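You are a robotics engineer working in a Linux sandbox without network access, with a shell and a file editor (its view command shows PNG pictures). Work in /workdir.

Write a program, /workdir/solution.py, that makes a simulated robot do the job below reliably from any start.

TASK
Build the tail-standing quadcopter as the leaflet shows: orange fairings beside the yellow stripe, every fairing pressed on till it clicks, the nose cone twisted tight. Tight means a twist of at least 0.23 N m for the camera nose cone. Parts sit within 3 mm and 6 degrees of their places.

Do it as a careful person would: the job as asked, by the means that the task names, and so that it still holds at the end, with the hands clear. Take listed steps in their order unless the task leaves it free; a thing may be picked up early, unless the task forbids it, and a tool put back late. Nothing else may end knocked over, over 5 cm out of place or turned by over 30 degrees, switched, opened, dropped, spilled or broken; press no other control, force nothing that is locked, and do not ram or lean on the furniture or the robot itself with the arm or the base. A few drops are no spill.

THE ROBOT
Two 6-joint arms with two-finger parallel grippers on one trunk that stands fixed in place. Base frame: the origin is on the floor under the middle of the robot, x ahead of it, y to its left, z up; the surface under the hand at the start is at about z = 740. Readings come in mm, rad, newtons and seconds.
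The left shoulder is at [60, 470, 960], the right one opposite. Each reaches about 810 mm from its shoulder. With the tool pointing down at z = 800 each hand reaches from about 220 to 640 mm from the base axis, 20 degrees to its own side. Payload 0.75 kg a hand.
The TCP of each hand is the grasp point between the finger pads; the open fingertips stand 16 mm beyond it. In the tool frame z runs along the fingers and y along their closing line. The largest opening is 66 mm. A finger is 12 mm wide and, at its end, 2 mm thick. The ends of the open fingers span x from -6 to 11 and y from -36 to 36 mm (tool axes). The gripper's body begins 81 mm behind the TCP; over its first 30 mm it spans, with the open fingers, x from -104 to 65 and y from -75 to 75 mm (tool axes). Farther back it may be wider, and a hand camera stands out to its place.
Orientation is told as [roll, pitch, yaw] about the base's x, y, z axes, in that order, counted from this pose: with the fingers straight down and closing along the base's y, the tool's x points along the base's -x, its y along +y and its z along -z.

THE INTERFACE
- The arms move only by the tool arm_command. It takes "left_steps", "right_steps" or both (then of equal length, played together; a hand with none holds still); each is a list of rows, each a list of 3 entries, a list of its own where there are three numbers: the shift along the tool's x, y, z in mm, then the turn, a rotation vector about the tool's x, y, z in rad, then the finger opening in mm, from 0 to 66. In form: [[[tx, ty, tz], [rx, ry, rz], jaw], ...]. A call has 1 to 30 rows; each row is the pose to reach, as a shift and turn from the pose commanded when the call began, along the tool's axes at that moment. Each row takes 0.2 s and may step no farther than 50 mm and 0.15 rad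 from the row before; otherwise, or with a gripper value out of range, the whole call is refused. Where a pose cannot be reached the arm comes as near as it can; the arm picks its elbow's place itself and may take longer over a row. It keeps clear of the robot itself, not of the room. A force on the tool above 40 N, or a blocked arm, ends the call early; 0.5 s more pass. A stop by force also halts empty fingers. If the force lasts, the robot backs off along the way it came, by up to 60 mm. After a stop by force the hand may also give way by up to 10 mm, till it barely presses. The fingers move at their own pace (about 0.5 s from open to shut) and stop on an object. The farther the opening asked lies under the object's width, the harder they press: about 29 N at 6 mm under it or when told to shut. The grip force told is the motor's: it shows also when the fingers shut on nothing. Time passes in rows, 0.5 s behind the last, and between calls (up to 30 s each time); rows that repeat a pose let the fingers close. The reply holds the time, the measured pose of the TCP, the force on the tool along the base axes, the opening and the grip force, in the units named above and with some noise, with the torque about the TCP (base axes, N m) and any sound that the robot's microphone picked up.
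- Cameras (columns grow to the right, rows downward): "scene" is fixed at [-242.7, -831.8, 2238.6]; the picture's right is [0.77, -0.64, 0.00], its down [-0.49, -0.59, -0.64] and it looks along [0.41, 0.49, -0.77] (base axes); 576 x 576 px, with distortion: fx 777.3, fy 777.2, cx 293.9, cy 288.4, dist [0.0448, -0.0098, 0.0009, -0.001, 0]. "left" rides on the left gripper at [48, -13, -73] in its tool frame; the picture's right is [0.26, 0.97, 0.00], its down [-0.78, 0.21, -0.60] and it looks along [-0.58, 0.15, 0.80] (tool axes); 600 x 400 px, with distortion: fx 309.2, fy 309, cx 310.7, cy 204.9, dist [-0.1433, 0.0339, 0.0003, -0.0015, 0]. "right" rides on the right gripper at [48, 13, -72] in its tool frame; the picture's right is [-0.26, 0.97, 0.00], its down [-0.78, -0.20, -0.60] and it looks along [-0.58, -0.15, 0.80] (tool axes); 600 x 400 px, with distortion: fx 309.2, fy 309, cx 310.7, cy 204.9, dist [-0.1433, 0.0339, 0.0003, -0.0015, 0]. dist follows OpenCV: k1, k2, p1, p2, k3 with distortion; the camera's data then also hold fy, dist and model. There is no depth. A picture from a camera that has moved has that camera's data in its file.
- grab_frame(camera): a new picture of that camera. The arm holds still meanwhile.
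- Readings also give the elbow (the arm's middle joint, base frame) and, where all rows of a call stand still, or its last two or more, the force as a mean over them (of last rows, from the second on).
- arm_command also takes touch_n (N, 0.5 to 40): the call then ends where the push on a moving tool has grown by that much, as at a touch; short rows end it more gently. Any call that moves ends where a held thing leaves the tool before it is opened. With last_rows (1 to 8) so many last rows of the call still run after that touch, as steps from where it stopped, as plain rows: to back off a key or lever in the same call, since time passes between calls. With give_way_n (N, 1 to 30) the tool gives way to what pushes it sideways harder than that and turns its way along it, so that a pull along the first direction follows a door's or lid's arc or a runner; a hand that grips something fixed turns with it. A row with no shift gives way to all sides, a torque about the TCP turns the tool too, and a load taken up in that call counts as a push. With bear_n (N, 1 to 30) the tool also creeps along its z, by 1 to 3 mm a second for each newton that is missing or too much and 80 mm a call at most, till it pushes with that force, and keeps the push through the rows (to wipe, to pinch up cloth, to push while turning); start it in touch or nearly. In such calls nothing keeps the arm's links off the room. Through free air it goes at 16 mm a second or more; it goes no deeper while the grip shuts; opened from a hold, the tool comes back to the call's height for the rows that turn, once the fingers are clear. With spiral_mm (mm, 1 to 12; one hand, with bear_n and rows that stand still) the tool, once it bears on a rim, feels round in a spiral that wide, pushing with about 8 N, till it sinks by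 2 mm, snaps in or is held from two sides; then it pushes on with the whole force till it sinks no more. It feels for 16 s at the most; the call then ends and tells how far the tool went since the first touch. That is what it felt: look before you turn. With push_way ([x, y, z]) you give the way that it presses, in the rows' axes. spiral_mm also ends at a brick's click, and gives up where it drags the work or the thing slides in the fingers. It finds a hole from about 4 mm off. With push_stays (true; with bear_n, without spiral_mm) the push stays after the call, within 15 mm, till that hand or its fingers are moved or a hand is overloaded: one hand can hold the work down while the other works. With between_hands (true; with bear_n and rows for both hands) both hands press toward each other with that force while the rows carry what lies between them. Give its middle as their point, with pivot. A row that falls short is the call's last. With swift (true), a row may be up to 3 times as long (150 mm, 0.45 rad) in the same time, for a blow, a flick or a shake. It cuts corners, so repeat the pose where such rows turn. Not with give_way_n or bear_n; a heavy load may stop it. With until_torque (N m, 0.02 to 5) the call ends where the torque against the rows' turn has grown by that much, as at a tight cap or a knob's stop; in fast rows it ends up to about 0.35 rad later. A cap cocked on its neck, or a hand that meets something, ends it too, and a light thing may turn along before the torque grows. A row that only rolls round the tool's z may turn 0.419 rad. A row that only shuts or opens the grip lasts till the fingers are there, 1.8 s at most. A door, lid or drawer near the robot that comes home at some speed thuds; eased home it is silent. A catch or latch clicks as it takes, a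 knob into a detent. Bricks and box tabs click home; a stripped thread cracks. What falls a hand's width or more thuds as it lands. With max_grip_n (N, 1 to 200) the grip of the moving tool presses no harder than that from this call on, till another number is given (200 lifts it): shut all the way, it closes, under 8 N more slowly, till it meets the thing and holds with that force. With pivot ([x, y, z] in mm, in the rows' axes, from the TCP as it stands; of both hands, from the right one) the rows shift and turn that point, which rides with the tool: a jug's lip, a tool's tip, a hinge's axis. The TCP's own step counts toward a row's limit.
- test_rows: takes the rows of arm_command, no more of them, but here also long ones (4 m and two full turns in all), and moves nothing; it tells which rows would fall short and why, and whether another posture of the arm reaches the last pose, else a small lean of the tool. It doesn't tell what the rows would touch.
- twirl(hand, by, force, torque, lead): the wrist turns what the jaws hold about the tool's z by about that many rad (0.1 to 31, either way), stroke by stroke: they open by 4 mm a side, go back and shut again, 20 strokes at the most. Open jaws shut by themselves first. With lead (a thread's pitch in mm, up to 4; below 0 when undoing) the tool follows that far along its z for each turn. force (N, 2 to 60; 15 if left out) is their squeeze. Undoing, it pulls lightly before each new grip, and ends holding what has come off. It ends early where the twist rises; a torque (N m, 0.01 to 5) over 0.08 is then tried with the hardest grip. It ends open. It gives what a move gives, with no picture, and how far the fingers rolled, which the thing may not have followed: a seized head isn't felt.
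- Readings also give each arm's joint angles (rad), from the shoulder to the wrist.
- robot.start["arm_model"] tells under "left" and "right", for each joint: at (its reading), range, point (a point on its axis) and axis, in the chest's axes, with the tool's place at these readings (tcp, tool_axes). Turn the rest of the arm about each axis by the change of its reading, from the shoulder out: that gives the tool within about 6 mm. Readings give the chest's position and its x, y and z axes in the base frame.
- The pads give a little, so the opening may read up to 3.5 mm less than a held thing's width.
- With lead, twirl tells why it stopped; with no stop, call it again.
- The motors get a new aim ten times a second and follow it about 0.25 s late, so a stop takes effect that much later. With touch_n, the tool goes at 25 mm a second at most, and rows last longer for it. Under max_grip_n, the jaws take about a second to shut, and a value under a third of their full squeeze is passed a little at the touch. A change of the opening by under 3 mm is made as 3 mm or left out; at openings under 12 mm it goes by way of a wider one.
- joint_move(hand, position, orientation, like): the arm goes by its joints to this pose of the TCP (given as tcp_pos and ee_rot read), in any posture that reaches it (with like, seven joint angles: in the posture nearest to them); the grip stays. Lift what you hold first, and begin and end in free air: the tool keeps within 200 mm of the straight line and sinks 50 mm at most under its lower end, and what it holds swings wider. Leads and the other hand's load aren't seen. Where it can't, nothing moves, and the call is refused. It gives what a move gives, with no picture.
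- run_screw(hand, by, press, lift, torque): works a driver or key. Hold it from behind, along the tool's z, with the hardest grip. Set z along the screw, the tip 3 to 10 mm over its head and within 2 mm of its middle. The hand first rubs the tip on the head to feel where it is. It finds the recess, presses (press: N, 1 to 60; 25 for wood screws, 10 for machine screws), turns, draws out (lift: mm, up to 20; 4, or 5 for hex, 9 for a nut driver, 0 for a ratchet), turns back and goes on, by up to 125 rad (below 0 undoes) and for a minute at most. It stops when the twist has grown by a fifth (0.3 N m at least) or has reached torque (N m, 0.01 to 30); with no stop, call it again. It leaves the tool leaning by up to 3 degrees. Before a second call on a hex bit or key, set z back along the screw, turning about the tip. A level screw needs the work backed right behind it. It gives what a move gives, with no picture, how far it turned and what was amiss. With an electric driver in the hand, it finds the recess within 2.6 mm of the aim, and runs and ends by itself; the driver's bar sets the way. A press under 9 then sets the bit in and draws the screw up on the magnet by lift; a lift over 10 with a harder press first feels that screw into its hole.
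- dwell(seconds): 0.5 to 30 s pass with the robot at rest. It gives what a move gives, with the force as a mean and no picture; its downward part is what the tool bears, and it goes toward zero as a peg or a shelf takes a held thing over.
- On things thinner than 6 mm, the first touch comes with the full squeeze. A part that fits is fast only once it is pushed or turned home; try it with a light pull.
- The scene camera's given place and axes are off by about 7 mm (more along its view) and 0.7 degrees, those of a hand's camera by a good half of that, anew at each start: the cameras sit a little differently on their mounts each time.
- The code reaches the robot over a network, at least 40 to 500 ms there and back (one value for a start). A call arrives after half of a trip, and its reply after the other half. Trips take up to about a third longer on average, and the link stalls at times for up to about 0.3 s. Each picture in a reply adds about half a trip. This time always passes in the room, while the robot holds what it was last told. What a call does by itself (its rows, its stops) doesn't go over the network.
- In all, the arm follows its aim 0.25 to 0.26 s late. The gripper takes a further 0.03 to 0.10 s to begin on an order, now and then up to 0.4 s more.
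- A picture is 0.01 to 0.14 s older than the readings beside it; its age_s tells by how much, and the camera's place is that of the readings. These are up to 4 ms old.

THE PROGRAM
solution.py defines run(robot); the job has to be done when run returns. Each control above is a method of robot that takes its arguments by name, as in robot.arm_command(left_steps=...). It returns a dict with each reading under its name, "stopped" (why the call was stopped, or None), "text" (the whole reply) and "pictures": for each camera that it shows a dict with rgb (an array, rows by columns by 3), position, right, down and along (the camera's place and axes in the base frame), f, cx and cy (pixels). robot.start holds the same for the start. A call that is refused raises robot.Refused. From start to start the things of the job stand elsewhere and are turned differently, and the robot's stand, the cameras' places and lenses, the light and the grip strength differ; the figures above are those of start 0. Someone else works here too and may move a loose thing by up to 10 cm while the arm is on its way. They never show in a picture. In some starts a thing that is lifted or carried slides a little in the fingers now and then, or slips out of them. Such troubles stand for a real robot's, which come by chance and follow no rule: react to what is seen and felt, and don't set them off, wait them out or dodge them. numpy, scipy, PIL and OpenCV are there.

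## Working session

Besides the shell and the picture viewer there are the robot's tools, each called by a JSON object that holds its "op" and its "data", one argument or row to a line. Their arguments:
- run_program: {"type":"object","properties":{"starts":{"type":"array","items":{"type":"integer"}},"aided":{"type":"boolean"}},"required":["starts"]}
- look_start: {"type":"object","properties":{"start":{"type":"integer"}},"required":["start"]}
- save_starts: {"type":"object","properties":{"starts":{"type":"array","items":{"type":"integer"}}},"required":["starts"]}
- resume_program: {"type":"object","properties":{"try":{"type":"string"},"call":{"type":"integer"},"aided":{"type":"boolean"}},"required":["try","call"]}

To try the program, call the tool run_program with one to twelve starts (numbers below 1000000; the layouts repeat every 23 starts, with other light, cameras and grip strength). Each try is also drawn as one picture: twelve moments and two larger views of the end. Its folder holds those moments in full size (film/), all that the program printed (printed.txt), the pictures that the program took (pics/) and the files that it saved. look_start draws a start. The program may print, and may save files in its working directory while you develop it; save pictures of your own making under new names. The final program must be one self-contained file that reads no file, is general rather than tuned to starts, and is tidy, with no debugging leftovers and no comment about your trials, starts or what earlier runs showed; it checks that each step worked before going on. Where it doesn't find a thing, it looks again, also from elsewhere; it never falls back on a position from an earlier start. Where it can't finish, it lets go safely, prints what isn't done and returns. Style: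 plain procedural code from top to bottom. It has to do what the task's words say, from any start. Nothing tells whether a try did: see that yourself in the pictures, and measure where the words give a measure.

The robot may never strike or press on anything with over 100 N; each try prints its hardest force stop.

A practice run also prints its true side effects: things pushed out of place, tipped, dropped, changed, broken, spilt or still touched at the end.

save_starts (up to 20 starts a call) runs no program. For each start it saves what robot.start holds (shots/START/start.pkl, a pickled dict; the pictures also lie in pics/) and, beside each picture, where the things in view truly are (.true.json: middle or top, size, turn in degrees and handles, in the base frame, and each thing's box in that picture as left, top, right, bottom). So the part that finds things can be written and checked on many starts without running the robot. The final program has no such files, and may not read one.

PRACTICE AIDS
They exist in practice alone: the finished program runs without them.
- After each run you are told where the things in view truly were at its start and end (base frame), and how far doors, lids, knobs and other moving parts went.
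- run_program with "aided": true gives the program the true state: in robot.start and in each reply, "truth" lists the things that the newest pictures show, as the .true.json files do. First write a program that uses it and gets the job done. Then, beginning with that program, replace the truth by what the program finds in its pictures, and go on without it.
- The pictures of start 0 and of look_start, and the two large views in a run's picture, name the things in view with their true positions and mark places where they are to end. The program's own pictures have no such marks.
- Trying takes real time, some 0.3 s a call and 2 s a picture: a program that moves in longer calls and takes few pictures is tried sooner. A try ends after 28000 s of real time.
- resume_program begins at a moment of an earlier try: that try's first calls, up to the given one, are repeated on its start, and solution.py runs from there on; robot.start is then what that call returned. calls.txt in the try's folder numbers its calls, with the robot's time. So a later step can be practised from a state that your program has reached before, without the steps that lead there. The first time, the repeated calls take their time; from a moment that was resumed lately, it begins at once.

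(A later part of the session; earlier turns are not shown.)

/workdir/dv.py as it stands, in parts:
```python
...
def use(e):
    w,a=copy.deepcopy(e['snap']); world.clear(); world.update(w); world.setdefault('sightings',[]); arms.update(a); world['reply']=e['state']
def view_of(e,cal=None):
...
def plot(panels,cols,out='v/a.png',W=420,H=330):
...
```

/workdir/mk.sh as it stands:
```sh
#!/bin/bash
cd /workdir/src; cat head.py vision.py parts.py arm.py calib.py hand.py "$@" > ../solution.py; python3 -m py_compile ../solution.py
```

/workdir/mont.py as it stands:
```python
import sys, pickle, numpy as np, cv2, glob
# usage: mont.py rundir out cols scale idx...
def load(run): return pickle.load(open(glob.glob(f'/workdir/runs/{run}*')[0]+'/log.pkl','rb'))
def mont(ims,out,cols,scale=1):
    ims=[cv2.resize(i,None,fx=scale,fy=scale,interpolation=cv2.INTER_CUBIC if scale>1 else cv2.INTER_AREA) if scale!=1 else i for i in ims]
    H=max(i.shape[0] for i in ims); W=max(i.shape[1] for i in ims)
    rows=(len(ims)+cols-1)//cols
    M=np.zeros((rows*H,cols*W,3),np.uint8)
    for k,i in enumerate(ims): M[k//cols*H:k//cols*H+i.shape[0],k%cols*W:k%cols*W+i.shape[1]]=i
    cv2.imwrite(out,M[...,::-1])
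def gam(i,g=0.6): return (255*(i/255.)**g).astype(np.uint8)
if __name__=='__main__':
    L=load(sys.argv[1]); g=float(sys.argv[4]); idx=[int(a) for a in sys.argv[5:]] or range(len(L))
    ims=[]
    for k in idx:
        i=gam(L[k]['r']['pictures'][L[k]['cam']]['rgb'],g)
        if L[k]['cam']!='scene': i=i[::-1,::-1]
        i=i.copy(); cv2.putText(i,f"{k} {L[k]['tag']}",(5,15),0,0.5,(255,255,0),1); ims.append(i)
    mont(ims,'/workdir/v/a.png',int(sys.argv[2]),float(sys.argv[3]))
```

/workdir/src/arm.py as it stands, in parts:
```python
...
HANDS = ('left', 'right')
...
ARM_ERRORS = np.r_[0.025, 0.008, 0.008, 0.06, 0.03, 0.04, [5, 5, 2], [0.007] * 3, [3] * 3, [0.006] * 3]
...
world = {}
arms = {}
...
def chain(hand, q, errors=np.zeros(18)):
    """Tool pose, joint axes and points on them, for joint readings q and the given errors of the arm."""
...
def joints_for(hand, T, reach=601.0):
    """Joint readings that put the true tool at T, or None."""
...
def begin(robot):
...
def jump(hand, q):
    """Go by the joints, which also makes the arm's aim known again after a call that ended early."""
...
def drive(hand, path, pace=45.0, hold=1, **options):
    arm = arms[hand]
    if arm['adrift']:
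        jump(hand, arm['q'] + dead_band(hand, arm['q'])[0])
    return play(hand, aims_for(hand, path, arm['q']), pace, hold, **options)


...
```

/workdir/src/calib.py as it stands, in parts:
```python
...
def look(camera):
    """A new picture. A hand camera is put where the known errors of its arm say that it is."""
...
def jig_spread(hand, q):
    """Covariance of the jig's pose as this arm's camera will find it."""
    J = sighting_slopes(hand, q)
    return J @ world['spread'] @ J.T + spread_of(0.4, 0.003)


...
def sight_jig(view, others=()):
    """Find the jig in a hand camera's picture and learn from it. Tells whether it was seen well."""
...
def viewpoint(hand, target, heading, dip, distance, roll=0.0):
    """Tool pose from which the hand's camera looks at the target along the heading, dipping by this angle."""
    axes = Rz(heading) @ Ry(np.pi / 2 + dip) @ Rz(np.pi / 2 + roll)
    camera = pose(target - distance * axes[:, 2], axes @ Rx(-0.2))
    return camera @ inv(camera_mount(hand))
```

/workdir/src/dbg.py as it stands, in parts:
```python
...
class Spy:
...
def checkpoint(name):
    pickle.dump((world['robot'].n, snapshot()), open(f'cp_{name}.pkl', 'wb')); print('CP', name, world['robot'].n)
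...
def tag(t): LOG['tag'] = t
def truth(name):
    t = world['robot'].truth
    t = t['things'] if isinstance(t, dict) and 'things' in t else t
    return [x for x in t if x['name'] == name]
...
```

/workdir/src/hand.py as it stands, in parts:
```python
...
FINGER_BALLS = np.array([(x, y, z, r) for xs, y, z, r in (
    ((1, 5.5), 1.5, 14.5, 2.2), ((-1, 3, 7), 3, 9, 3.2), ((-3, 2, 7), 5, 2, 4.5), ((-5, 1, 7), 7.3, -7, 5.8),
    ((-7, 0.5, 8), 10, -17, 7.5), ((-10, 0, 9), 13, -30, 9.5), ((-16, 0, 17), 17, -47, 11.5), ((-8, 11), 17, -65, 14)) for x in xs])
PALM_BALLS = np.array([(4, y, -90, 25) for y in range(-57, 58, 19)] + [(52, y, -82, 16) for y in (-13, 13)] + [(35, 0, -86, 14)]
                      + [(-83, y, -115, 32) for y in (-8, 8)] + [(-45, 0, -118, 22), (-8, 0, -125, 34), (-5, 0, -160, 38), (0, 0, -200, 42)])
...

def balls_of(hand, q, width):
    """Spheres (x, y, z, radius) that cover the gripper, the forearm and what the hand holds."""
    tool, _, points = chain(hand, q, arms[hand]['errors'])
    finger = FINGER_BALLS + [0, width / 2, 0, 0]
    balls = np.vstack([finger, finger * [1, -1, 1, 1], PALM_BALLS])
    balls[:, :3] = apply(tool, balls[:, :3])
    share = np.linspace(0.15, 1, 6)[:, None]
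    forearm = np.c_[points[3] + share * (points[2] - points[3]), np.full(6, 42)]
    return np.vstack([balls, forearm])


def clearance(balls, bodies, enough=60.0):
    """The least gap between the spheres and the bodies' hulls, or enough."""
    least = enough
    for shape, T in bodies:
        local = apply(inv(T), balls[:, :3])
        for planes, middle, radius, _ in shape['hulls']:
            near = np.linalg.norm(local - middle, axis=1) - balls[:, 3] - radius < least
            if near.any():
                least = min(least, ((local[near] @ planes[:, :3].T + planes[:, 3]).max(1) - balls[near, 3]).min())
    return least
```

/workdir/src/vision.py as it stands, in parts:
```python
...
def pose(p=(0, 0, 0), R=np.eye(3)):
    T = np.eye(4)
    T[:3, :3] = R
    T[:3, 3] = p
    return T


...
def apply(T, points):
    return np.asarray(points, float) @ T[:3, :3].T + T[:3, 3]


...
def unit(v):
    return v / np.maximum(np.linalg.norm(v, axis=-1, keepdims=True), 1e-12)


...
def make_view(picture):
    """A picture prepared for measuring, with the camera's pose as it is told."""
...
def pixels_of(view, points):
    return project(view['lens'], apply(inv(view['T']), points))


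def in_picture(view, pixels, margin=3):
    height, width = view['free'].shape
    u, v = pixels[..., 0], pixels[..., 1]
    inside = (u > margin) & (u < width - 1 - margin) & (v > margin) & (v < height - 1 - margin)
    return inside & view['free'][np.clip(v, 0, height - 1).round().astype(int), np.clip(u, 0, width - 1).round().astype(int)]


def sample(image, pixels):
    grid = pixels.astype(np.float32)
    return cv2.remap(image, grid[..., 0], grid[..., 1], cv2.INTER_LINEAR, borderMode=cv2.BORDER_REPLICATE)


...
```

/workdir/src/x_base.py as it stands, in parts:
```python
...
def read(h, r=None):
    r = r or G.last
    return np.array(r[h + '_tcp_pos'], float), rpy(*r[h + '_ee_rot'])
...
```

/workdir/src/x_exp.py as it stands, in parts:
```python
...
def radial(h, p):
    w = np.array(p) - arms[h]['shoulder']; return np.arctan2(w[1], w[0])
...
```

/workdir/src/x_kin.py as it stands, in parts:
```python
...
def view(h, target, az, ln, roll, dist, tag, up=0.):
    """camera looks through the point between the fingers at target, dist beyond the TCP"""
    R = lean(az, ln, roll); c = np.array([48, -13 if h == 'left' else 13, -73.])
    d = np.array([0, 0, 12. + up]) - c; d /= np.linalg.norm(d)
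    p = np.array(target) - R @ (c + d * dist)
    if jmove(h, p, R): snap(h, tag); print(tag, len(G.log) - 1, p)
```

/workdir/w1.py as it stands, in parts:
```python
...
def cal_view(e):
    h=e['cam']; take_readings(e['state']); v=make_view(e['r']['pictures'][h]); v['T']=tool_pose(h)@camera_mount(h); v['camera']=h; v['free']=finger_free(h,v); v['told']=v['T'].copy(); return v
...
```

```bash
cd /workdir
cat shots/0/pics/*scene*.true.json | head -c 900; ls shots/0/pics; cat > c1.py <<'EOF'
from dv import *
import json
def truths(st):
    out={}
    for f in glob.glob(f'shots/{st}/pics/*.true.json'):
        j=json.load(open(f)); j=j['things'] if isinstance(j,dict) else j
        for t in j: out[(t['name'],tuple(t.get('centre',t.get('middle'))))]=t
    return list(out.values())
if __name__=='__main__':
    S={}; tabs=[]
    for st in range(23):
        s=pickle.load(open(f'shots/{st}/start.pkl','rb')); v=make_view(s['pictures']['scene'])
        Y,X=np.meshgrid(np.arange(-450,450,10.),np.arange(280,700,10.)); uv=pixels_of(v,np.stack([X,Y,740+0*X],-1)); c=sample(v['tone'],uv)[in_picture(v,uv)]
        lg=np.log(c+4); c=c[(lg[:,0]-lg[:,2])<-0.15]; tab=np.median(c,0); tabs.append(tab)
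        j=json.load(open(glob.glob(f'shots/{st}/pics/*scene*.true.json')[0])); j=j['things'] if isinstance(j,dict) else j
        f=lambda c:(lambda l:np.stack([l.mean(-1),l[...,0]-l[...,2]],-1))(np.log(c+4)-np.log(tab+4))
        S.setdefault('table',[]).append(f(c[::20]))
        for t in j:
            x0,y0,x1,y1=t['box']; w=(x1-x0)*.3; h=(y1-y0)*.3
            S.setdefault(t['name'],[]).append(f(v['tone'][int(y0+h):int(y1-h)+1,int(x0+w):int(x1-w)+1].reshape(-1,3))[::3])
    print(np.array(tabs).T.round(0))
    names=['orange fairing','white fairing','blue battery','camera nose cone','wing','table']
    plot([(n,[(np.vstack(S[n])[:,1],np.vstack(S[n])[:,0]),(np.array([-1.5,2.5]),np.array([-1.6,1.]))]) for n in names],3,W=450,H=330)
EOF
python3 c1.py
```

```text
{"time_s": 0.0, "things": [{"name": "wing", "centre": [564.0, 131.0, 772.0], "size": [90.0, 33.0, 64.0], "yaw": 19.0, "tilt": 0, "foot_top_z": [740.0, 804.0], "box": [293, 277, 317, 304]}, {"name": "wing motor", "centre": [451.0, -175.0, 771.0], "size": [28.0, 28.0, 49.0], "yaw": -38.0, "tilt": 0, "foot_top_z": [747.0, 796.0], "box": [349, 381, 362, 393]}, {"name": "wing", "centre": [473.0, 229.0, 772.0], "size": [90.0, 33.0, 64.0], "yaw": -7.0, "tilt": 0, "foot_top_z": [740.0, 804.0], "box": [233, 275, 268, 296]}, {"name": "wing motor", "centre": [418.0, -218.0, 771.0], "size": [28.0, 28.0, 49.0], "yaw": -38.0, "tilt": 0, "foot_top_z": [747.0, 796.0], "box": [350, 402, 363, 414]}, {"name": "wing", "centre": [404.0, 320.0, 772.0], "size": [90.0, 33.0, 64.0], "yaw": -17.0, "tilt": 0, "foot_top_z": [740.0, 804.0], "box": [188, 266, 225, 286]}, {"name": "wing motor", "centre": [385.0, -260.000_left.json
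000_left.png
000_left.true.json
000_right.json
000_right.png
000_right.true.json
000_scene.json
000_scene.png
000_scene.true.jsonTraceback (most recent call last):
  File "/workdir/c1.py", line 19, in <module>
    x0,y0,x1,y1=t['box']; w=(x1-x0)*.3; h=(y1-y0)*.3
                ~^^^^^^^
KeyError: 'box'
```

View /workdir/v/a.png

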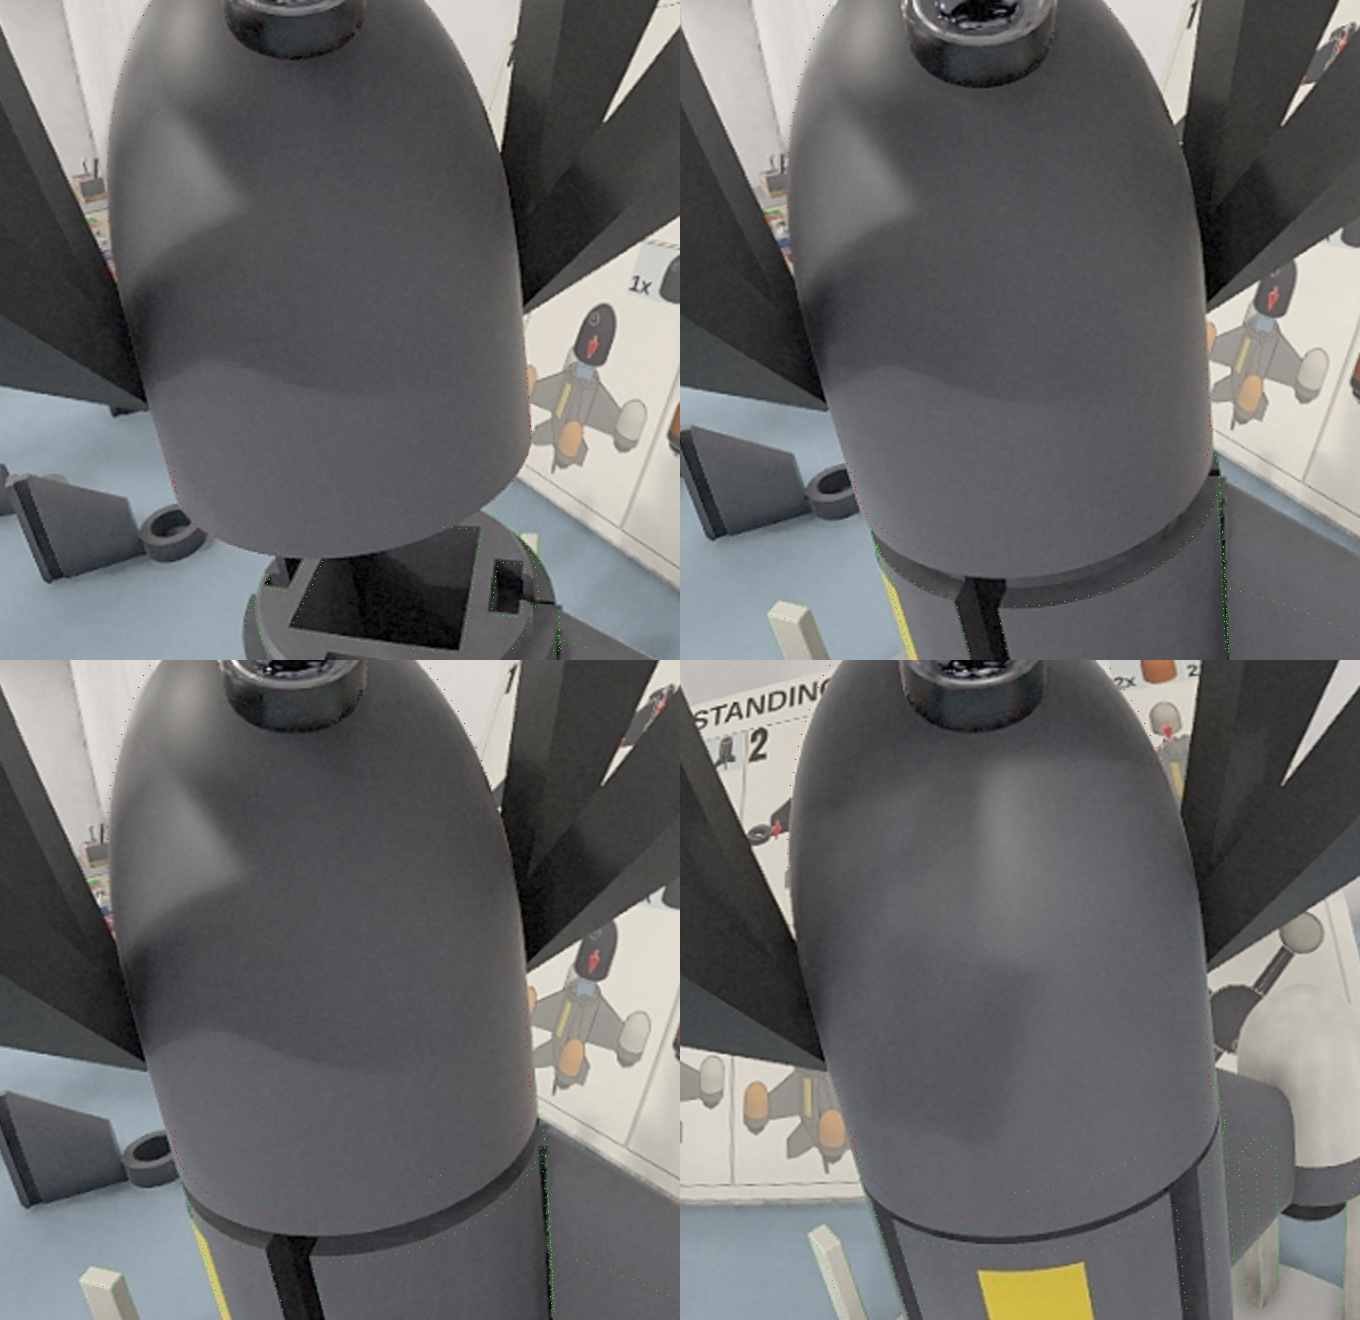

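```bash
cd /workdir && python3 - <<'EOF'
s=open('src/hand.py').read()
i=s.index('def balls_of'); j=s.index('def clearance')
s=s[:i]+'''def balls_of(hand, q, width):
    """Spheres (x, y, z, radius) that cover the gripper and the arm."""
    tool, _, points = chain(hand, q, arms[hand]['errors'])
    finger = FINGER_BALLS + [0, width / 2, 0, 0]
    balls = np.vstack([finger, finger * [1, -1, 1, 1], PALM_BALLS])
    balls[:, :3] = apply(tool, balls[:, :3])
    share = np.linspace(0.15, 1, 6)[:, None]
    links = [np.c_[points[a] + share * (points[b] - points[a]), np.full(6, radius)] for a, b, radius in ((3, 2, 42), (2, 1, 60))]
    return np.vstack([balls] + links)


'''+s[j:]
open('src/hand.py','w').write(s)
EOF
cat > src/e20.py <<'EOF'
def rest_q(hand, eye):
    side = 1 if hand == 'left' else -1
    X, Y = np.meshgrid(np.arange(250, 800, 50.0), np.arange(-500, 501, 50.0))
    rays = unit(np.c_[X.ravel(), Y.ravel(), np.full(X.size, 760)] - eye)
    def shade(q):
        balls = balls_of(hand, q, 66); c = balls[:, :3] - eye
        return (np.linalg.norm(np.cross(rays[:, None], c[None]), axis=2) < balls[:, 3] + 15).any(1).sum() + abs(q[0])
    return min((np.array([side * a, b, 2.15, 0, 1.3, 0]) for a in (0.3, 0.6, 0.9, 1.2, 1.5) for b in (-0.75, -0.45)), key=shade)

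def learn_arm(hand, count=7):
    jig = world['jig'][:3, 3]; h0 = radial(hand, jig)
    for k in range(count):
        best = None
        for dh, dip, dist, roll in itertools.product((-0.8, -0.4, 0, 0.4, 0.8), (0.45, 0.7, 0.95), (190, 240), (-1.2, -0.6, 0, 0.6, 1.2)):
            if k == 0 and (dist < 200 or roll != 0 or dh != 0 or dip != 0.7): continue
            T = viewpoint(hand, jig + [0, 0, 100], h0 + dh, dip, dist, roll)
            q = joints_for(hand, T, 595)
            if q is None or T[2, 3] < jig[2] + 175: continue
            gain = np.linalg.slogdet(jig_spread(hand, q))[1]
            if best is None or gain > best[0]: best = (gain, q)
        drive(hand, [best[1]])
        if not sight_jig(look(hand)): print('missed', hand, k)

@guarded
def run(robot):
    begin(Spy(robot)); eye = np.array(robot.start['pictures']['scene']['position'])
    rest = {h: rest_q(h, eye) for h in HANDS}
    for h in HANDS: jump(h, arms[h]['q'] - [0, 0.15, 0, 0, 0, 0]); drive(h, [rest[h]])
    tag('scene'); look('scene')
    f = truth('striped fuselage')[0]['centre']
    world['jig'] = pose([f[0] + 8, f[1] - 9, 740]); world['first_jig'] = world['jig'].copy()
    world['spread'] = np.diag(np.r_[ARM_ERRORS, ARM_ERRORS, 15, 15, 3, 0.05] ** 2)
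    for h, s in zip(HANDS, (1, -1)):
        tag('cal'); learn_arm(h); tag('survey')
        for p in ((630, 170), (630, 370), (430, 370), (430, 170)):
            p = np.array([p[0], p[1] * s, 760.]); q = joints_for(h, viewpoint(h, p, radial(h, p), 1.0, 350), 598)
            if q is not None: drive(h, [q]); look(h)
        drive(h, [rest[h]])
    checkpoint('cal')
EOF
./mk.sh dbg.py x_exp.py e20.py
```

```text
(no output)
```

{"op": "run_program", "data": {
  "starts": [24,26,28,30,33,35,37,40,43,44],
  "aided": true
}}

```text
start 24: the program ran to its end; ended at 10 s after 5 calls; force stops 0; side effects: none; picture: runs/020_start24/film.png
truly, at the start (base frame, mm): wing middle [577.0, 123.0, 772.0], turned -33.0 degrees; wing motor middle [320.0, -119.0, 771.0], turned 38.0 degrees; wing middle [485.0, 238.0, 772.0], turned 11.0 degrees; wing motor middle [353.0, -161.0, 771.0], turned 38.0 degrees; wing middle [579.0, 304.0, 772.0], turned -6.0 degrees; wing motor middle [386.0, -204.0, 771.0], turned 38.0 degrees; wing middle [567.0, 390.0, 772.0], turned 41.0 degrees; wing motor middle [419.0, -246.0, 771.0], turned 38.0 degrees; blue battery middle [641.0, -166.0, 777.0], turned -46.0 degrees; white fairing middle [512.0, -232.0, 761.0], turned 28.0 degrees; white fairing middle [647.0, -254.0, 761.0], turned 18.0 degrees; orange fairing middle [511.0, -145.0, 761.0], turned -5.0 degrees; orange fairing middle [514.0, -320.0, 761.0], turned -28.0 degrees; camera nose cone middle [744.0, -196.0, 778.0], turned -64.0 degrees; motor stand middle [370.0, -182.0, 759.0], turned -52.0 degrees; striped fuselage middle [525.0, 0.0, 812.0], turned -90.0 degrees
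truly, at the end (base frame, mm): wing middle [577.0, 123.0, 772.0], turned -33.0 degrees; wing motor middle [320.0, -119.0, 771.0], turned 38.0 degrees; wing middle [485.0, 238.0, 772.0], turned 11.0 degrees; wing motor middle [353.0, -161.0, 771.0], turned 38.0 degrees; wing middle [579.0, 304.0, 772.0], turned -6.0 degrees; wing motor middle [386.0, -204.0, 771.0], turned 38.0 degrees; wing middle [567.0, 390.0, 772.0], turned 41.0 degrees; wing motor middle [419.0, -246.0, 771.0], turned 38.0 degrees; blue battery middle [641.0, -166.0, 777.0], turned -46.0 degrees; white fairing middle [512.0, -232.0, 761.0], turned 28.0 degrees; white fairing middle [647.0, -254.0, 761.0], turned 18.0 degrees; orange fairing middle [511.0, -145.0, 761.0], turned -5.0 degrees; orange fairing middle [514.0, -320.0, 761.0], turned -28.0 degrees; camera nose cone middle [744.0, -196.0, 778.0], turned -64.0 degrees
Traceback (most recent call last):
  File "solution.py", line 901, in run
    try: f(robot)
         ~^^^^^^^
  File "solution.py", line 976, in run
    f = truth('striped fuselage')[0]['centre']
        ~~~~~~~~~~~~~~~~~~~~~~~~~^^^
IndexError: list index out of range

start 26: the program ran to its end; ended at 12 s after 6 calls; force stops 0; side effects: none; picture: runs/020_start26/film.png
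truly, at the start (base frame, mm): wing middle [493.0, 62.0, 772.0], turned 19.0 degrees; wing motor middle [502.0, -246.0, 771.0], turned -3.0 degrees; wing middle [552.0, 133.0, 772.0], turned 7.0 degrees; wing motor middle [499.0, -300.0, 771.0], turned -3.0 degrees; wing middle [543.0, 201.0, 772.0], turned 6.0 degrees; wing motor middle [496.0, -354.0, 771.0], turned -3.0 degrees; wing middle [536.0, 310.0, 772.0], turned 7.0 degrees; wing motor middle [494.0, -408.0, 771.0], turned -3.0 degrees; blue battery middle [670.0, -306.0, 777.0], turned -26.0 degrees; white fairing middle [642.0, -232.0, 761.0], turned 27.0 degrees; white fairing middle [604.0, -479.0, 761.0], turned -29.0 degrees; orange fairing middle [594.0, -291.0, 761.0], turned 6.0 degrees; orange fairing middle [637.0, -405.0, 761.0], turned -1.0 degrees; camera nose cone middle [742.0, -315.0, 778.0], turned -84.0 degrees; motor stand middle [498.0, -327.0, 759.0], turned -93.0 degrees; striped fuselage middle [525.0, -100.0, 812.0], turned -90.0 degrees
truly, at the end (base frame, mm): wing middle [493.0, 62.0, 772.0], turned 19.0 degrees; wing motor middle [502.0, -246.0, 771.0], turned -3.0 degrees; wing middle [552.0, 133.0, 772.0], turned 7.0 degrees; wing motor middle [499.0, -300.0, 771.0], turned -3.0 degrees; wing middle [543.0, 201.0, 772.0], turned 6.0 degrees; wing motor middle [496.0, -354.0, 771.0], turned -3.0 degrees; wing middle [536.0, 310.0, 772.0], turned 7.0 degrees; wing motor middle [494.0, -408.0, 771.0], turned -3.0 degrees; blue battery middle [670.0, -306.0, 777.0], turned -26.0 degrees; white fairing middle [642.0, -232.0, 761.0], turned 27.0 degrees; white fairing middle [604.0, -479.0, 761.0], turned -29.0 degrees; orange fairing middle [594.0, -291.0, 761.0], turned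 6.0 degrees; orange fairing middle [637.0, -405.0, 761.0], turned -1.0 degrees; camera nose cone middle [742.0, -315.0, 778.0], turned -84.0 degrees
Traceback (most recent call last):
  File "solution.py", line 901, in run
    try: f(robot)
         ~^^^^^^^
  File "solution.py", line 976, in run
    f = truth('striped fuselage')[0]['centre']
        ~~~~~~~~~~~~~~~~~~~~~~~~~^^^
IndexError: list index out of range

start 28: the program ran to its end; ended at 8 s after 5 calls; force stops 0; side effects: none; picture: runs/020_start28/film.png
truly, at the start (base frame, mm): wing middle [620.0, 151.0, 772.0], turned -18.0 degrees; wing motor middle [348.0, -184.0, 771.0], turned 29.0 degrees; wing middle [609.0, 235.0, 772.0], turned 4.0 degrees; wing motor middle [374.0, -232.0, 771.0], turned 29.0 degrees; wing middle [501.0, 263.0, 772.0], turned 11.0 degrees; wing motor middle [401.0, -279.0, 771.0], turned 29.0 degrees; wing middle [538.0, 354.0, 772.0], turned 2.0 degrees; wing motor middle [427.0, -326.0, 771.0], turned 29.0 degrees; blue battery middle [682.0, -186.0, 777.0], turned -64.0 degrees; white fairing middle [522.0, -156.0, 761.0], turned -19.0 degrees; white fairing middle [634.0, -365.0, 761.0], turned 27.0 degrees; orange fairing middle [618.0, -174.0, 761.0], turned -27.0 degrees; orange fairing middle [584.0, -258.0, 761.0], turned 24.0 degrees; camera nose cone middle [692.0, -262.0, 778.0], turned -86.0 degrees; striped fuselage middle [525.0, 0.0, 812.0], turned -90.0 degrees
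truly, at the end (base frame, mm): wing middle [620.0, 151.0, 772.0], turned -18.0 degrees; wing motor middle [348.0, -184.0, 771.0], turned 29.0 degrees; wing middle [609.0, 235.0, 772.0], turned 4.0 degrees; wing motor middle [374.0, -232.0, 771.0], turned 29.0 degrees; wing middle [501.0, 263.0, 772.0], turned 11.0 degrees; wing motor middle [401.0, -279.0, 771.0], turned 29.0 degrees; wing middle [538.0, 354.0, 772.0], turned 2.0 degrees; wing motor middle [427.0, -326.0, 771.0], turned 29.0 degrees; blue battery middle [682.0, -186.0, 777.0], turned -64.0 degrees; white fairing middle [522.0, -156.0, 761.0], turned -19.0 degrees; white fairing middle [634.0, -365.0, 761.0], turned 27.0 degrees; orange fairing middle [618.0, -174.0, 761.0], turned -27.0 degrees; orange fairing middle [584.0, -258.0, 761.0], turned 24.0 degrees; camera nose cone middle [692.0, -262.0, 778.0], turned -86.0 degrees; motor stand middle [388.0, -255.0, 759.0], turned -61.0 degrees
Traceback (most recent call last):
  File "solution.py", line 901, in run
    try: f(robot)
         ~^^^^^^^
  File "solution.py", line 976, in run
    f = truth('striped fuselage')[0]['centre']
        ~~~~~~~~~~~~~~~~~~~~~~~~~^^^
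IndexError: list index out of range

start 30: the program ran to its end; ended at 9 s after 5 calls; force stops 0; side effects: none; picture: runs/020_start30/film.png
truly, at the start (base frame, mm): wing middle [568.0, 129.0, 772.0], turned -24.0 degrees; wing motor middle [452.0, -129.0, 771.0], turned -22.0 degrees; wing middle [428.0, 209.0, 772.0], turned -9.0 degrees; wing motor middle [432.0, -179.0, 771.0], turned -22.0 degrees; wing middle [430.0, 287.0, 772.0], turned 19.0 degrees; wing motor middle [412.0, -229.0, 771.0], turned -22.0 degrees; wing middle [599.0, 374.0, 772.0], turned -7.0 degrees; wing motor middle [391.0, -279.0, 771.0], turned -22.0 degrees; blue battery middle [662.0, -153.0, 777.0], turned -15.0 degrees; white fairing middle [528.0, -246.0, 761.0], turned -4.0 degrees; white fairing middle [498.0, -364.0, 761.0], turned -8.0 degrees; orange fairing middle [574.0, -153.0, 761.0], turned -2.0 degrees; orange fairing middle [536.0, -302.0, 761.0], turned 15.0 degrees; camera nose cone middle [649.0, -291.0, 778.0], turned -70.0 degrees; motor stand middle [422.0, -204.0, 759.0], turned -112.0 degrees; striped fuselage middle [525.0, 0.0, 812.0], turned -90.0 degrees
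truly, at the end (base frame, mm): wing middle [568.0, 129.0, 772.0], turned -24.0 degrees; wing motor middle [452.0, -129.0, 771.0], turned -22.0 degrees; wing middle [428.0, 209.0, 772.0], turned -9.0 degrees; wing motor middle [432.0, -179.0, 771.0], turned -22.0 degrees; wing middle [430.0, 287.0, 772.0], turned 19.0 degrees; wing motor middle [412.0, -229.0, 771.0], turned -22.0 degrees; wing middle [599.0, 374.0, 772.0], turned -7.0 degrees; wing motor middle [391.0, -279.0, 771.0], turned -22.0 degrees; blue battery middle [662.0, -153.0, 777.0], turned -15.0 degrees; white fairing middle [528.0, -246.0, 761.0], turned -4.0 degrees; white fairing middle [498.0, -364.0, 761.0], turned -8.0 degrees; orange fairing middle [574.0, -153.0, 761.0], turned -2.0 degrees; orange fairing middle [536.0, -302.0, 761.0], turned 15.0 degrees; camera nose cone middle [649.0, -291.0, 778.0], turned -70.0 degrees
Traceback (most recent call last):
  File "solution.py", line 901, in run
    try: f(robot)
         ~^^^^^^^
  File "solution.py", line 976, in run
    f = truth('striped fuselage')[0]['centre']
        ~~~~~~~~~~~~~~~~~~~~~~~~~^^^
IndexError: list index out of range

start 33: the program ran to its end; ended at 10 s after 5 calls; force stops 0; side effects: none; picture: runs/020_start33/film.png
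truly, at the start (base frame, mm): wing middle [599.0, 149.0, 772.0], turned 15.0 degrees; wing motor middle [427.0, -219.0, 771.0], turned -18.0 degrees; wing middle [429.0, 264.0, 772.0], turned -26.0 degrees; wing motor middle [410.0, -271.0, 771.0], turned -18.0 degrees; wing middle [612.0, 235.0, 772.0], turned 34.0 degrees; wing motor middle [394.0, -322.0, 771.0], turned -18.0 degrees; wing middle [541.0, 383.0, 772.0], turned -10.0 degrees; wing motor middle [377.0, -374.0, 771.0], turned -18.0 degrees; blue battery middle [704.0, -122.0, 777.0], turned -55.0 degrees; white fairing middle [512.0, -146.0, 761.0], turned 29.0 degrees; white fairing middle [512.0, -258.0, 761.0], turned -14.0 degrees; orange fairing middle [576.0, -147.0, 761.0], turned -14.0 degrees; orange fairing middle [585.0, -248.0, 761.0], turned 22.0 degrees; camera nose cone middle [713.0, -216.0, 778.0], turned -93.0 degrees; striped fuselage middle [525.0, 0.0, 812.0], turned -90.0 degrees; motor stand middle [402.0, -296.0, 759.0], turned -108.0 degrees
truly, at the end (base frame, mm): wing middle [599.0, 149.0, 772.0], turned 15.0 degrees; wing motor middle [427.0, -219.0, 771.0], turned -18.0 degrees; wing middle [429.0, 264.0, 772.0], turned -26.0 degrees; wing motor middle [410.0, -271.0, 771.0], turned -18.0 degrees; wing middle [612.0, 235.0, 772.0], turned 34.0 degrees; wing motor middle [394.0, -322.0, 771.0], turned -18.0 degrees; wing middle [541.0, 383.0, 772.0], turned -10.0 degrees; wing motor middle [377.0, -374.0, 771.0], turned -18.0 degrees; blue battery middle [704.0, -122.0, 777.0], turned -55.0 degrees; white fairing middle [512.0, -146.0, 761.0], turned 29.0 degrees; white fairing middle [512.0, -258.0, 761.0], turned -14.0 degrees; orange fairing middle [576.0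, -147.0, 761.0], turned -14.0 degrees; orange fairing middle [585.0, -248.0, 761.0], turned 22.0 degrees; camera nose cone middle [713.0, -216.0, 778.0], turned -93.0 degrees
Traceback (most recent call last):
  File "solution.py", line 901, in run
    try: f(robot)
         ~^^^^^^^
  File "solution.py", line 976, in run
    f = truth('striped fuselage')[0]['centre']
        ~~~~~~~~~~~~~~~~~~~~~~~~~^^^
IndexError: list index out of range

start 35: the program ran to its end; ended at 11 s after 5 calls; force stops 0; side effects: none; picture: runs/020_start35/film.png
truly, at the start (base frame, mm): wing middle [486.0, 124.0, 772.0], turned 22.0 degrees; wing motor middle [375.0, -211.0, 771.0], turned 33.0 degrees; wing middle [549.0, 213.0, 772.0], turned -8.0 degrees; wing motor middle [404.0, -256.0, 771.0], turned 33.0 degrees; wing middle [532.0, 271.0, 772.0], turned -2.0 degrees; wing motor middle [434.0, -301.0, 771.0], turned 33.0 degrees; wing middle [491.0, 363.0, 772.0], turned -19.0 degrees; wing motor middle [464.0, -346.0, 771.0], turned 33.0 degrees; blue battery middle [644.0, -168.0, 777.0], turned -37.0 degrees; white fairing middle [572.0, -237.0, 761.0], turned 32.0 degrees; white fairing middle [702.0, -325.0, 761.0], turned 29.0 degrees; orange fairing middle [559.0, -118.0, 761.0], turned -15.0 degrees; orange fairing middle [568.0, -331.0, 761.0], turned -25.0 degrees; camera nose cone middle [745.0, -180.0, 778.0], turned -102.0 degrees; striped fuselage middle [525.0, 0.0, 812.0], turned -90.0 degrees; motor stand middle [419.0, -278.0, 759.0], turned -57.0 degrees
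truly, at the end (base frame, mm): wing middle [486.0, 124.0, 772.0], turned 22.0 degrees; wing motor middle [375.0, -211.0, 771.0], turned 33.0 degrees; wing middle [549.0, 213.0, 772.0], turned -8.0 degrees; wing motor middle [404.0, -256.0, 771.0], turned 33.0 degrees; wing middle [532.0, 271.0, 772.0], turned -2.0 degrees; wing motor middle [434.0, -301.0, 771.0], turned 33.0 degrees; wing middle [491.0, 363.0, 772.0], turned -19.0 degrees; wing motor middle [464.0, -346.0, 771.0], turned 33.0 degrees; blue battery middle [644.0, -168.0, 777.0], turned -37.0 degrees; white fairing middle [572.0, -237.0, 761.0], turned 32.0 degrees; white fairing middle [702.0, -325.0, 761.0], turned 29.0 degrees; orange fairing middle [559.0, -118.0, 761.0], turned -15.0 degrees; orange fairing middle [568.0, -331.0, 761.0], turned -25.0 degrees; camera nose cone middle [745.0, -180.0, 778.0], turned -102.0 degrees
Traceback (most recent call last):
  File "solution.py", line 901, in run
    try: f(robot)
         ~^^^^^^^
  File "solution.py", line 976, in run
    f = truth('striped fuselage')[0]['centre']
        ~~~~~~~~~~~~~~~~~~~~~~~~~^^^
IndexError: list index out of range

start 37: the program ran to its end; ended at 9 s after 5 calls; force stops 0; side effects: none; picture: runs/020_start37/film.png
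truly, at the start (base frame, mm): wing middle [561.0, 143.0, 772.0], turned -37.0 degrees; wing motor middle [350.0, -181.0, 771.0], turned 16.0 degrees; wing middle [533.0, 235.0, 772.0], turned 3.0 degrees; wing motor middle [364.0, -233.0, 771.0], turned 16.0 degrees; wing middle [586.0, 304.0, 772.0], turned 1.0 degrees; wing motor middle [379.0, -285.0, 771.0], turned 16.0 degrees; wing middle [464.0, 321.0, 772.0], turned 32.0 degrees; wing motor middle [393.0, -337.0, 771.0], turned 16.0 degrees; blue battery middle [697.0, -188.0, 777.0], turned -61.0 degrees; white fairing middle [590.0, -225.0, 761.0], turned 7.0 degrees; white fairing middle [485.0, -330.0, 761.0], turned -18.0 degrees; orange fairing middle [525.0, -182.0, 761.0], turned 4.0 degrees; orange fairing middle [571.0, -326.0, 761.0], turned -30.0 degrees; camera nose cone middle [664.0, -285.0, 778.0], turned -120.0 degrees; striped fuselage middle [525.0, 0.0, 812.0], turned -90.0 degrees; motor stand middle [371.0, -259.0, 759.0], turned -74.0 degrees
truly, at the end (base frame, mm): wing middle [561.0, 143.0, 772.0], turned -37.0 degrees; wing motor middle [350.0, -181.0, 771.0], turned 16.0 degrees; wing middle [533.0, 235.0, 772.0], turned 3.0 degrees; wing motor middle [364.0, -233.0, 771.0], turned 16.0 degrees; wing middle [586.0, 304.0, 772.0], turned 1.0 degrees; wing motor middle [379.0, -285.0, 771.0], turned 16.0 degrees; wing middle [464.0, 321.0, 772.0], turned 32.0 degrees; wing motor middle [393.0, -337.0, 771.0], turned 16.0 degrees; blue battery middle [697.0, -188.0, 777.0], turned -61.0 degrees; white fairing middle [590.0, -225.0, 761.0], turned 7.0 degrees; white fairing middle [485.0, -330.0, 761.0], turned -18.0 degrees; orange fairing middle [525.0, -182.0, 761.0],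 turned 4.0 degrees; orange fairing middle [571.0, -326.0, 761.0], turned -30.0 degrees; camera nose cone middle [664.0, -285.0, 778.0], turned -120.0 degrees; motor stand middle [371.0, -259.0, 759.0], turned -74.0 degrees
Traceback (most recent call last):
  File "solution.py", line 901, in run
    try: f(robot)
         ~^^^^^^^
  File "solution.py", line 976, in run
    f = truth('striped fuselage')[0]['centre']
        ~~~~~~~~~~~~~~~~~~~~~~~~~^^^
IndexError: list index out of range

start 40: the program ran to its end; ended at 10 s after 5 calls; force stops 0; side effects: none; picture: runs/020_start40/film.png
truly, at the start (base frame, mm): wing middle [490.0, 37.0, 772.0], turned 20.0 degrees; wing motor middle [385.0, -225.0, 771.0], turned 15.0 degrees; wing middle [528.0, 130.0, 772.0], turned -6.0 degrees; wing motor middle [399.0, -277.0, 771.0], turned 15.0 degrees; wing middle [420.0, 188.0, 772.0], turned -33.0 degrees; wing motor middle [413.0, -329.0, 771.0], turned 15.0 degrees; wing middle [472.0, 291.0, 772.0], turned -5.0 degrees; wing motor middle [427.0, -381.0, 771.0], turned 15.0 degrees; blue battery middle [666.0, -274.0, 777.0], turned -57.0 degrees; white fairing middle [660.0, -210.0, 761.0], turned -25.0 degrees; white fairing middle [635.0, -376.0, 761.0], turned 29.0 degrees; orange fairing middle [600.0, -277.0, 761.0], turned -23.0 degrees; orange fairing middle [529.0, -429.0, 761.0], turned 18.0 degrees; camera nose cone middle [756.0, -320.0, 778.0], turned -62.0 degrees; striped fuselage middle [525.0, -100.0, 812.0], turned -90.0 degrees; motor stand middle [406.0, -303.0, 759.0], turned -75.0 degrees
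truly, at the end (base frame, mm): wing middle [490.0, 37.0, 772.0], turned 20.0 degrees; wing motor middle [385.0, -225.0, 771.0], turned 15.0 degrees; wing middle [528.0, 130.0, 772.0], turned -6.0 degrees; wing motor middle [399.0, -277.0, 771.0], turned 15.0 degrees; wing middle [420.0, 188.0, 772.0], turned -33.0 degrees; wing motor middle [413.0, -329.0, 771.0], turned 15.0 degrees; wing middle [472.0, 291.0, 772.0], turned -5.0 degrees; wing motor middle [427.0, -381.0, 771.0], turned 15.0 degrees; blue battery middle [666.0, -274.0, 777.0], turned -57.0 degrees; white fairing middle [660.0, -210.0, 761.0], turned -25.0 degrees; white fairing middle [635.0, -376.0, 761.0], turned 29.0 degrees; orange fairing middle [600.0, -277.0, 761.0], turned -23.0 degrees; orange fairing middle [529.0, -429.0, 761.0], turned 18.0 degrees; camera nose cone middle [756.0, -320.0, 778.0], turned -62.0 degrees
Traceback (most recent call last):
  File "solution.py", line 901, in run
    try: f(robot)
         ~^^^^^^^
  File "solution.py", line 976, in run
    f = truth('striped fuselage')[0]['centre']
        ~~~~~~~~~~~~~~~~~~~~~~~~~^^^
IndexError: list index out of range

start 43: the program ran to its end; ended at 11 s after 5 calls; force stops 0; side effects: none; picture: runs/020_start43/film.png
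truly, at the start (base frame, mm): wing middle [506.0, 167.0, 772.0], turned 8.0 degrees; wing motor middle [415.0, -210.0, 771.0], turned 25.0 degrees; wing middle [619.0, 226.0, 772.0], turned -20.0 degrees; wing motor middle [438.0, -259.0, 771.0], turned 25.0 degrees; wing middle [475.0, 289.0, 772.0], turned -19.0 degrees; wing motor middle [461.0, -308.0, 771.0], turned 25.0 degrees; wing middle [496.0, 381.0, 772.0], turned 21.0 degrees; wing motor middle [484.0, -357.0, 771.0], turned 25.0 degrees; blue battery middle [674.0, -79.0, 777.0], turned -40.0 degrees; white fairing middle [659.0, -170.0, 761.0], turned -1.0 degrees; white fairing middle [629.0, -400.0, 761.0], turned -4.0 degrees; orange fairing middle [471.0, -129.0, 761.0], turned 0.0 degrees; orange fairing middle [591.0, -194.0, 761.0], turned -11.0 degrees; camera nose cone middle [682.0, -240.0, 778.0], turned -76.0 degrees; striped fuselage middle [525.0, 0.0, 812.0], turned -90.0 degrees; motor stand middle [449.0, -284.0, 759.0], turned -65.0 degrees
truly, at the end (base frame, mm): wing middle [506.0, 167.0, 772.0], turned 8.0 degrees; wing motor middle [415.0, -210.0, 771.0], turned 25.0 degrees; wing middle [619.0, 226.0, 772.0], turned -20.0 degrees; wing motor middle [438.0, -259.0, 771.0], turned 25.0 degrees; wing middle [475.0, 289.0, 772.0], turned -19.0 degrees; wing motor middle [461.0, -308.0, 771.0], turned 25.0 degrees; wing middle [496.0, 381.0, 772.0], turned 21.0 degrees; wing motor middle [484.0, -357.0, 771.0], turned 25.0 degrees; blue battery middle [674.0, -79.0, 777.0], turned -40.0 degrees; white fairing middle [659.0, -170.0, 761.0], turned -1.0 degrees; white fairing middle [629.0, -400.0, 761.0], turned -4.0 degrees; orange fairing middle [471.0, -129.0, 761.0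], turned 0.0 degrees; orange fairing middle [591.0, -194.0, 761.0], turned -11.0 degrees; camera nose cone middle [682.0, -240.0, 778.0], turned -76.0 degrees; motor stand middle [449.0, -284.0, 759.0], turned -65.0 degrees
Traceback (most recent call last):
  File "solution.py", line 901, in run
    try: f(robot)
         ~^^^^^^^
  File "solution.py", line 976, in run
    f = truth('striped fuselage')[0]['centre']
        ~~~~~~~~~~~~~~~~~~~~~~~~~^^^
IndexError: list index out of range

start 44: the program ran to its end; ended at 12 s after 5 calls; force stops 0; side effects: none; picture: runs/020_start44/film.png
truly, at the start (base frame, mm): wing middle [426.0, 155.0, 772.0], turned -8.0 degrees; wing motor middle [461.0, -124.0, 771.0], turned -32.0 degrees; wing middle [586.0, 194.0, 772.0], turned 8.0 degrees; wing motor middle [433.0, -169.0, 771.0], turned -32.0 degrees; wing middle [455.0, 233.0, 772.0], turned 17.0 degrees; wing motor middle [404.0, -215.0, 771.0], turned -32.0 degrees; wing middle [438.0, 386.0, 772.0], turned 36.0 degrees; wing motor middle [376.0, -261.0, 771.0], turned -32.0 degrees; blue battery middle [692.0, -82.0, 777.0], turned -24.0 degrees; white fairing middle [538.0, -230.0, 761.0], turned -11.0 degrees; white fairing middle [553.0, -390.0, 761.0], turned 6.0 degrees; orange fairing middle [565.0, -163.0, 761.0], turned 23.0 degrees; orange fairing middle [477.0, -346.0, 761.0], turned 4.0 degrees; camera nose cone middle [661.0, -254.0, 778.0], turned -75.0 degrees; striped fuselage middle [525.0, 0.0, 812.0], turned -90.0 degrees; motor stand middle [419.0, -192.0, 759.0], turned -122.0 degrees
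truly, at the end (base frame, mm): wing middle [426.0, 155.0, 772.0], turned -8.0 degrees; wing motor middle [461.0, -124.0, 771.0], turned -32.0 degrees; wing middle [586.0, 194.0, 772.0], turned 8.0 degrees; wing motor middle [433.0, -169.0, 771.0], turned -32.0 degrees; wing middle [455.0, 233.0, 772.0], turned 17.0 degrees; wing motor middle [404.0, -215.0, 771.0], turned -32.0 degrees; wing middle [438.0, 386.0, 772.0], turned 36.0 degrees; wing motor middle [376.0, -261.0, 771.0], turned -32.0 degrees; blue battery middle [692.0, -82.0, 777.0], turned -24.0 degrees; white fairing middle [538.0, -230.0, 761.0], turned -11.0 degrees; white fairing middle [553.0, -390.0, 761.0], turned 6.0 degrees; orange fairing middle [565.0, -163.0, 761.0], turned 23.0 degrees; orange fairing middle [477.0, -346.0, 761.0], turned 4.0 degrees; camera nose cone middle [661.0, -254.0, 778.0], turned -75.0 degrees
Traceback (most recent call last):
  File "solution.py", line 901, in run
    try: f(robot)
         ~^^^^^^^
  File "solution.py", line 976, in run
    f = truth('striped fuselage')[0]['centre']
        ~~~~~~~~~~~~~~~~~~~~~~~~~^^^
IndexError: list index out of range
```

```bash
cd /workdir && cat > v1.py <<'EOF'
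from dv import *
ims=[]
for st in (24,26,28,30,33,35,37,40,43,44):
    e=load(f'020_start{st}')[0]; ims.append(e['r']['pictures']['scene']['rgb'])
mont(ims,'v/a.png',5,0.6)
EOF
python3 v1.py
```

```text
(no output)
```

View /workdir/v/a.png

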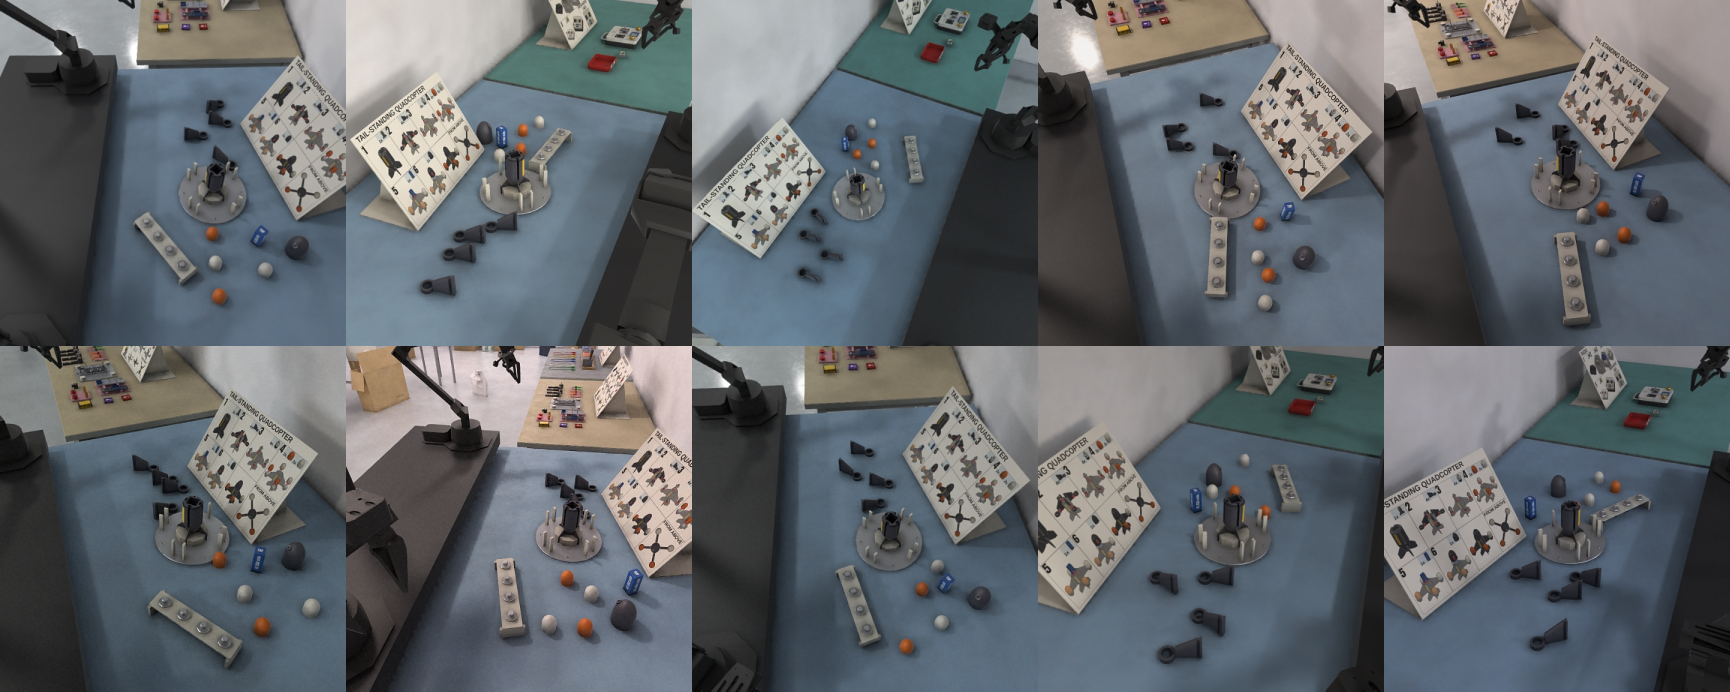

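```bash
cd /workdir && cat > src/find.py <<'EOF'


# ---------------------------------------------------------------- finding things by colour and outline

TABLE_Z = 740.0
TABLE_GRID = np.array([(x, y, TABLE_Z) for x in range(240, 861, 20) for y in range(-560, 561, 20)], float)


def above(value, level, width):
    return np.clip((value - level) / width + 0.5, 0, 1)


def tints(view):
    """For each colour that matters, how well every pixel has it; colours are judged against that of the table."""
    if 'tints' not in view:
        level = np.log(view['tone'] + 4)
        pixels = pixels_of(view, TABLE_GRID)
        table = sample(level, pixels[None])[0][in_picture(view, pixels)]
        table = table[table[:, 0] - table[:, 2] < -0.15]
        if len(table) >= 25:
            world['table', view['camera']] = np.median(table, 0)
        level -= world.get(('table', view['camera']), np.log([100, 130, 160])).astype(np.float32)
        light, warmth = level.mean(2), level[..., 0] - level[..., 2]
        lime = level[..., 1] - (level[..., 0] + level[..., 2]) / 2
        grey = above(warmth, 0.2, 0.16) * above(-warmth, -1.0, 0.2)
        view['features'] = light, warmth, lime
        view['tints'] = dict(grey=grey, dark=grey * above(-light, 0.3, 0.2), white=grey * above(light, -0.3, 0.2),
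                             orange=above(warmth, 1.1, 0.3), blue=above(-warmth, 0.3, 0.2),
                             yellow=above(warmth, 1.0, 0.3) * above(lime, 0.1, 0.1))
    return view['tints']
EOF
cat > v1.py <<'EOF'
from dv import *
ims=[]
for st in (26,35,37):
    e=load(f'020_start{st}')[0]; use(e); v=make_view(e['r']['pictures']['scene']); v['camera']='scene'; ims.append(v)
for k in (25,28): 
    from w1 import cal_view,L
    v=cal_view(L[k]); v['camera']='right'; ims.append(v)
v=view_of(load('016')[8]); ims.append(v)
out=[]
for v in ims:
    t=tints(v); im=np.zeros(v['rgb'].shape)+[40,90,60]
    for n,c in (('dark',(0,0,0)),('white',(255,255,255)),('orange',(255,120,0)),('blue',(0,0,255)),('yellow',(255,255,0))): im=im+t[n][...,None]*(np.array(c)-(np.array([40,90,60]) if n!='yellow' else im))
    out.append(np.clip(im,0,255).astype(np.uint8))
mont(out,'v/a.png',3,0.85)
EOF
python3 v1.py && echo ok
```

```text
ok
```

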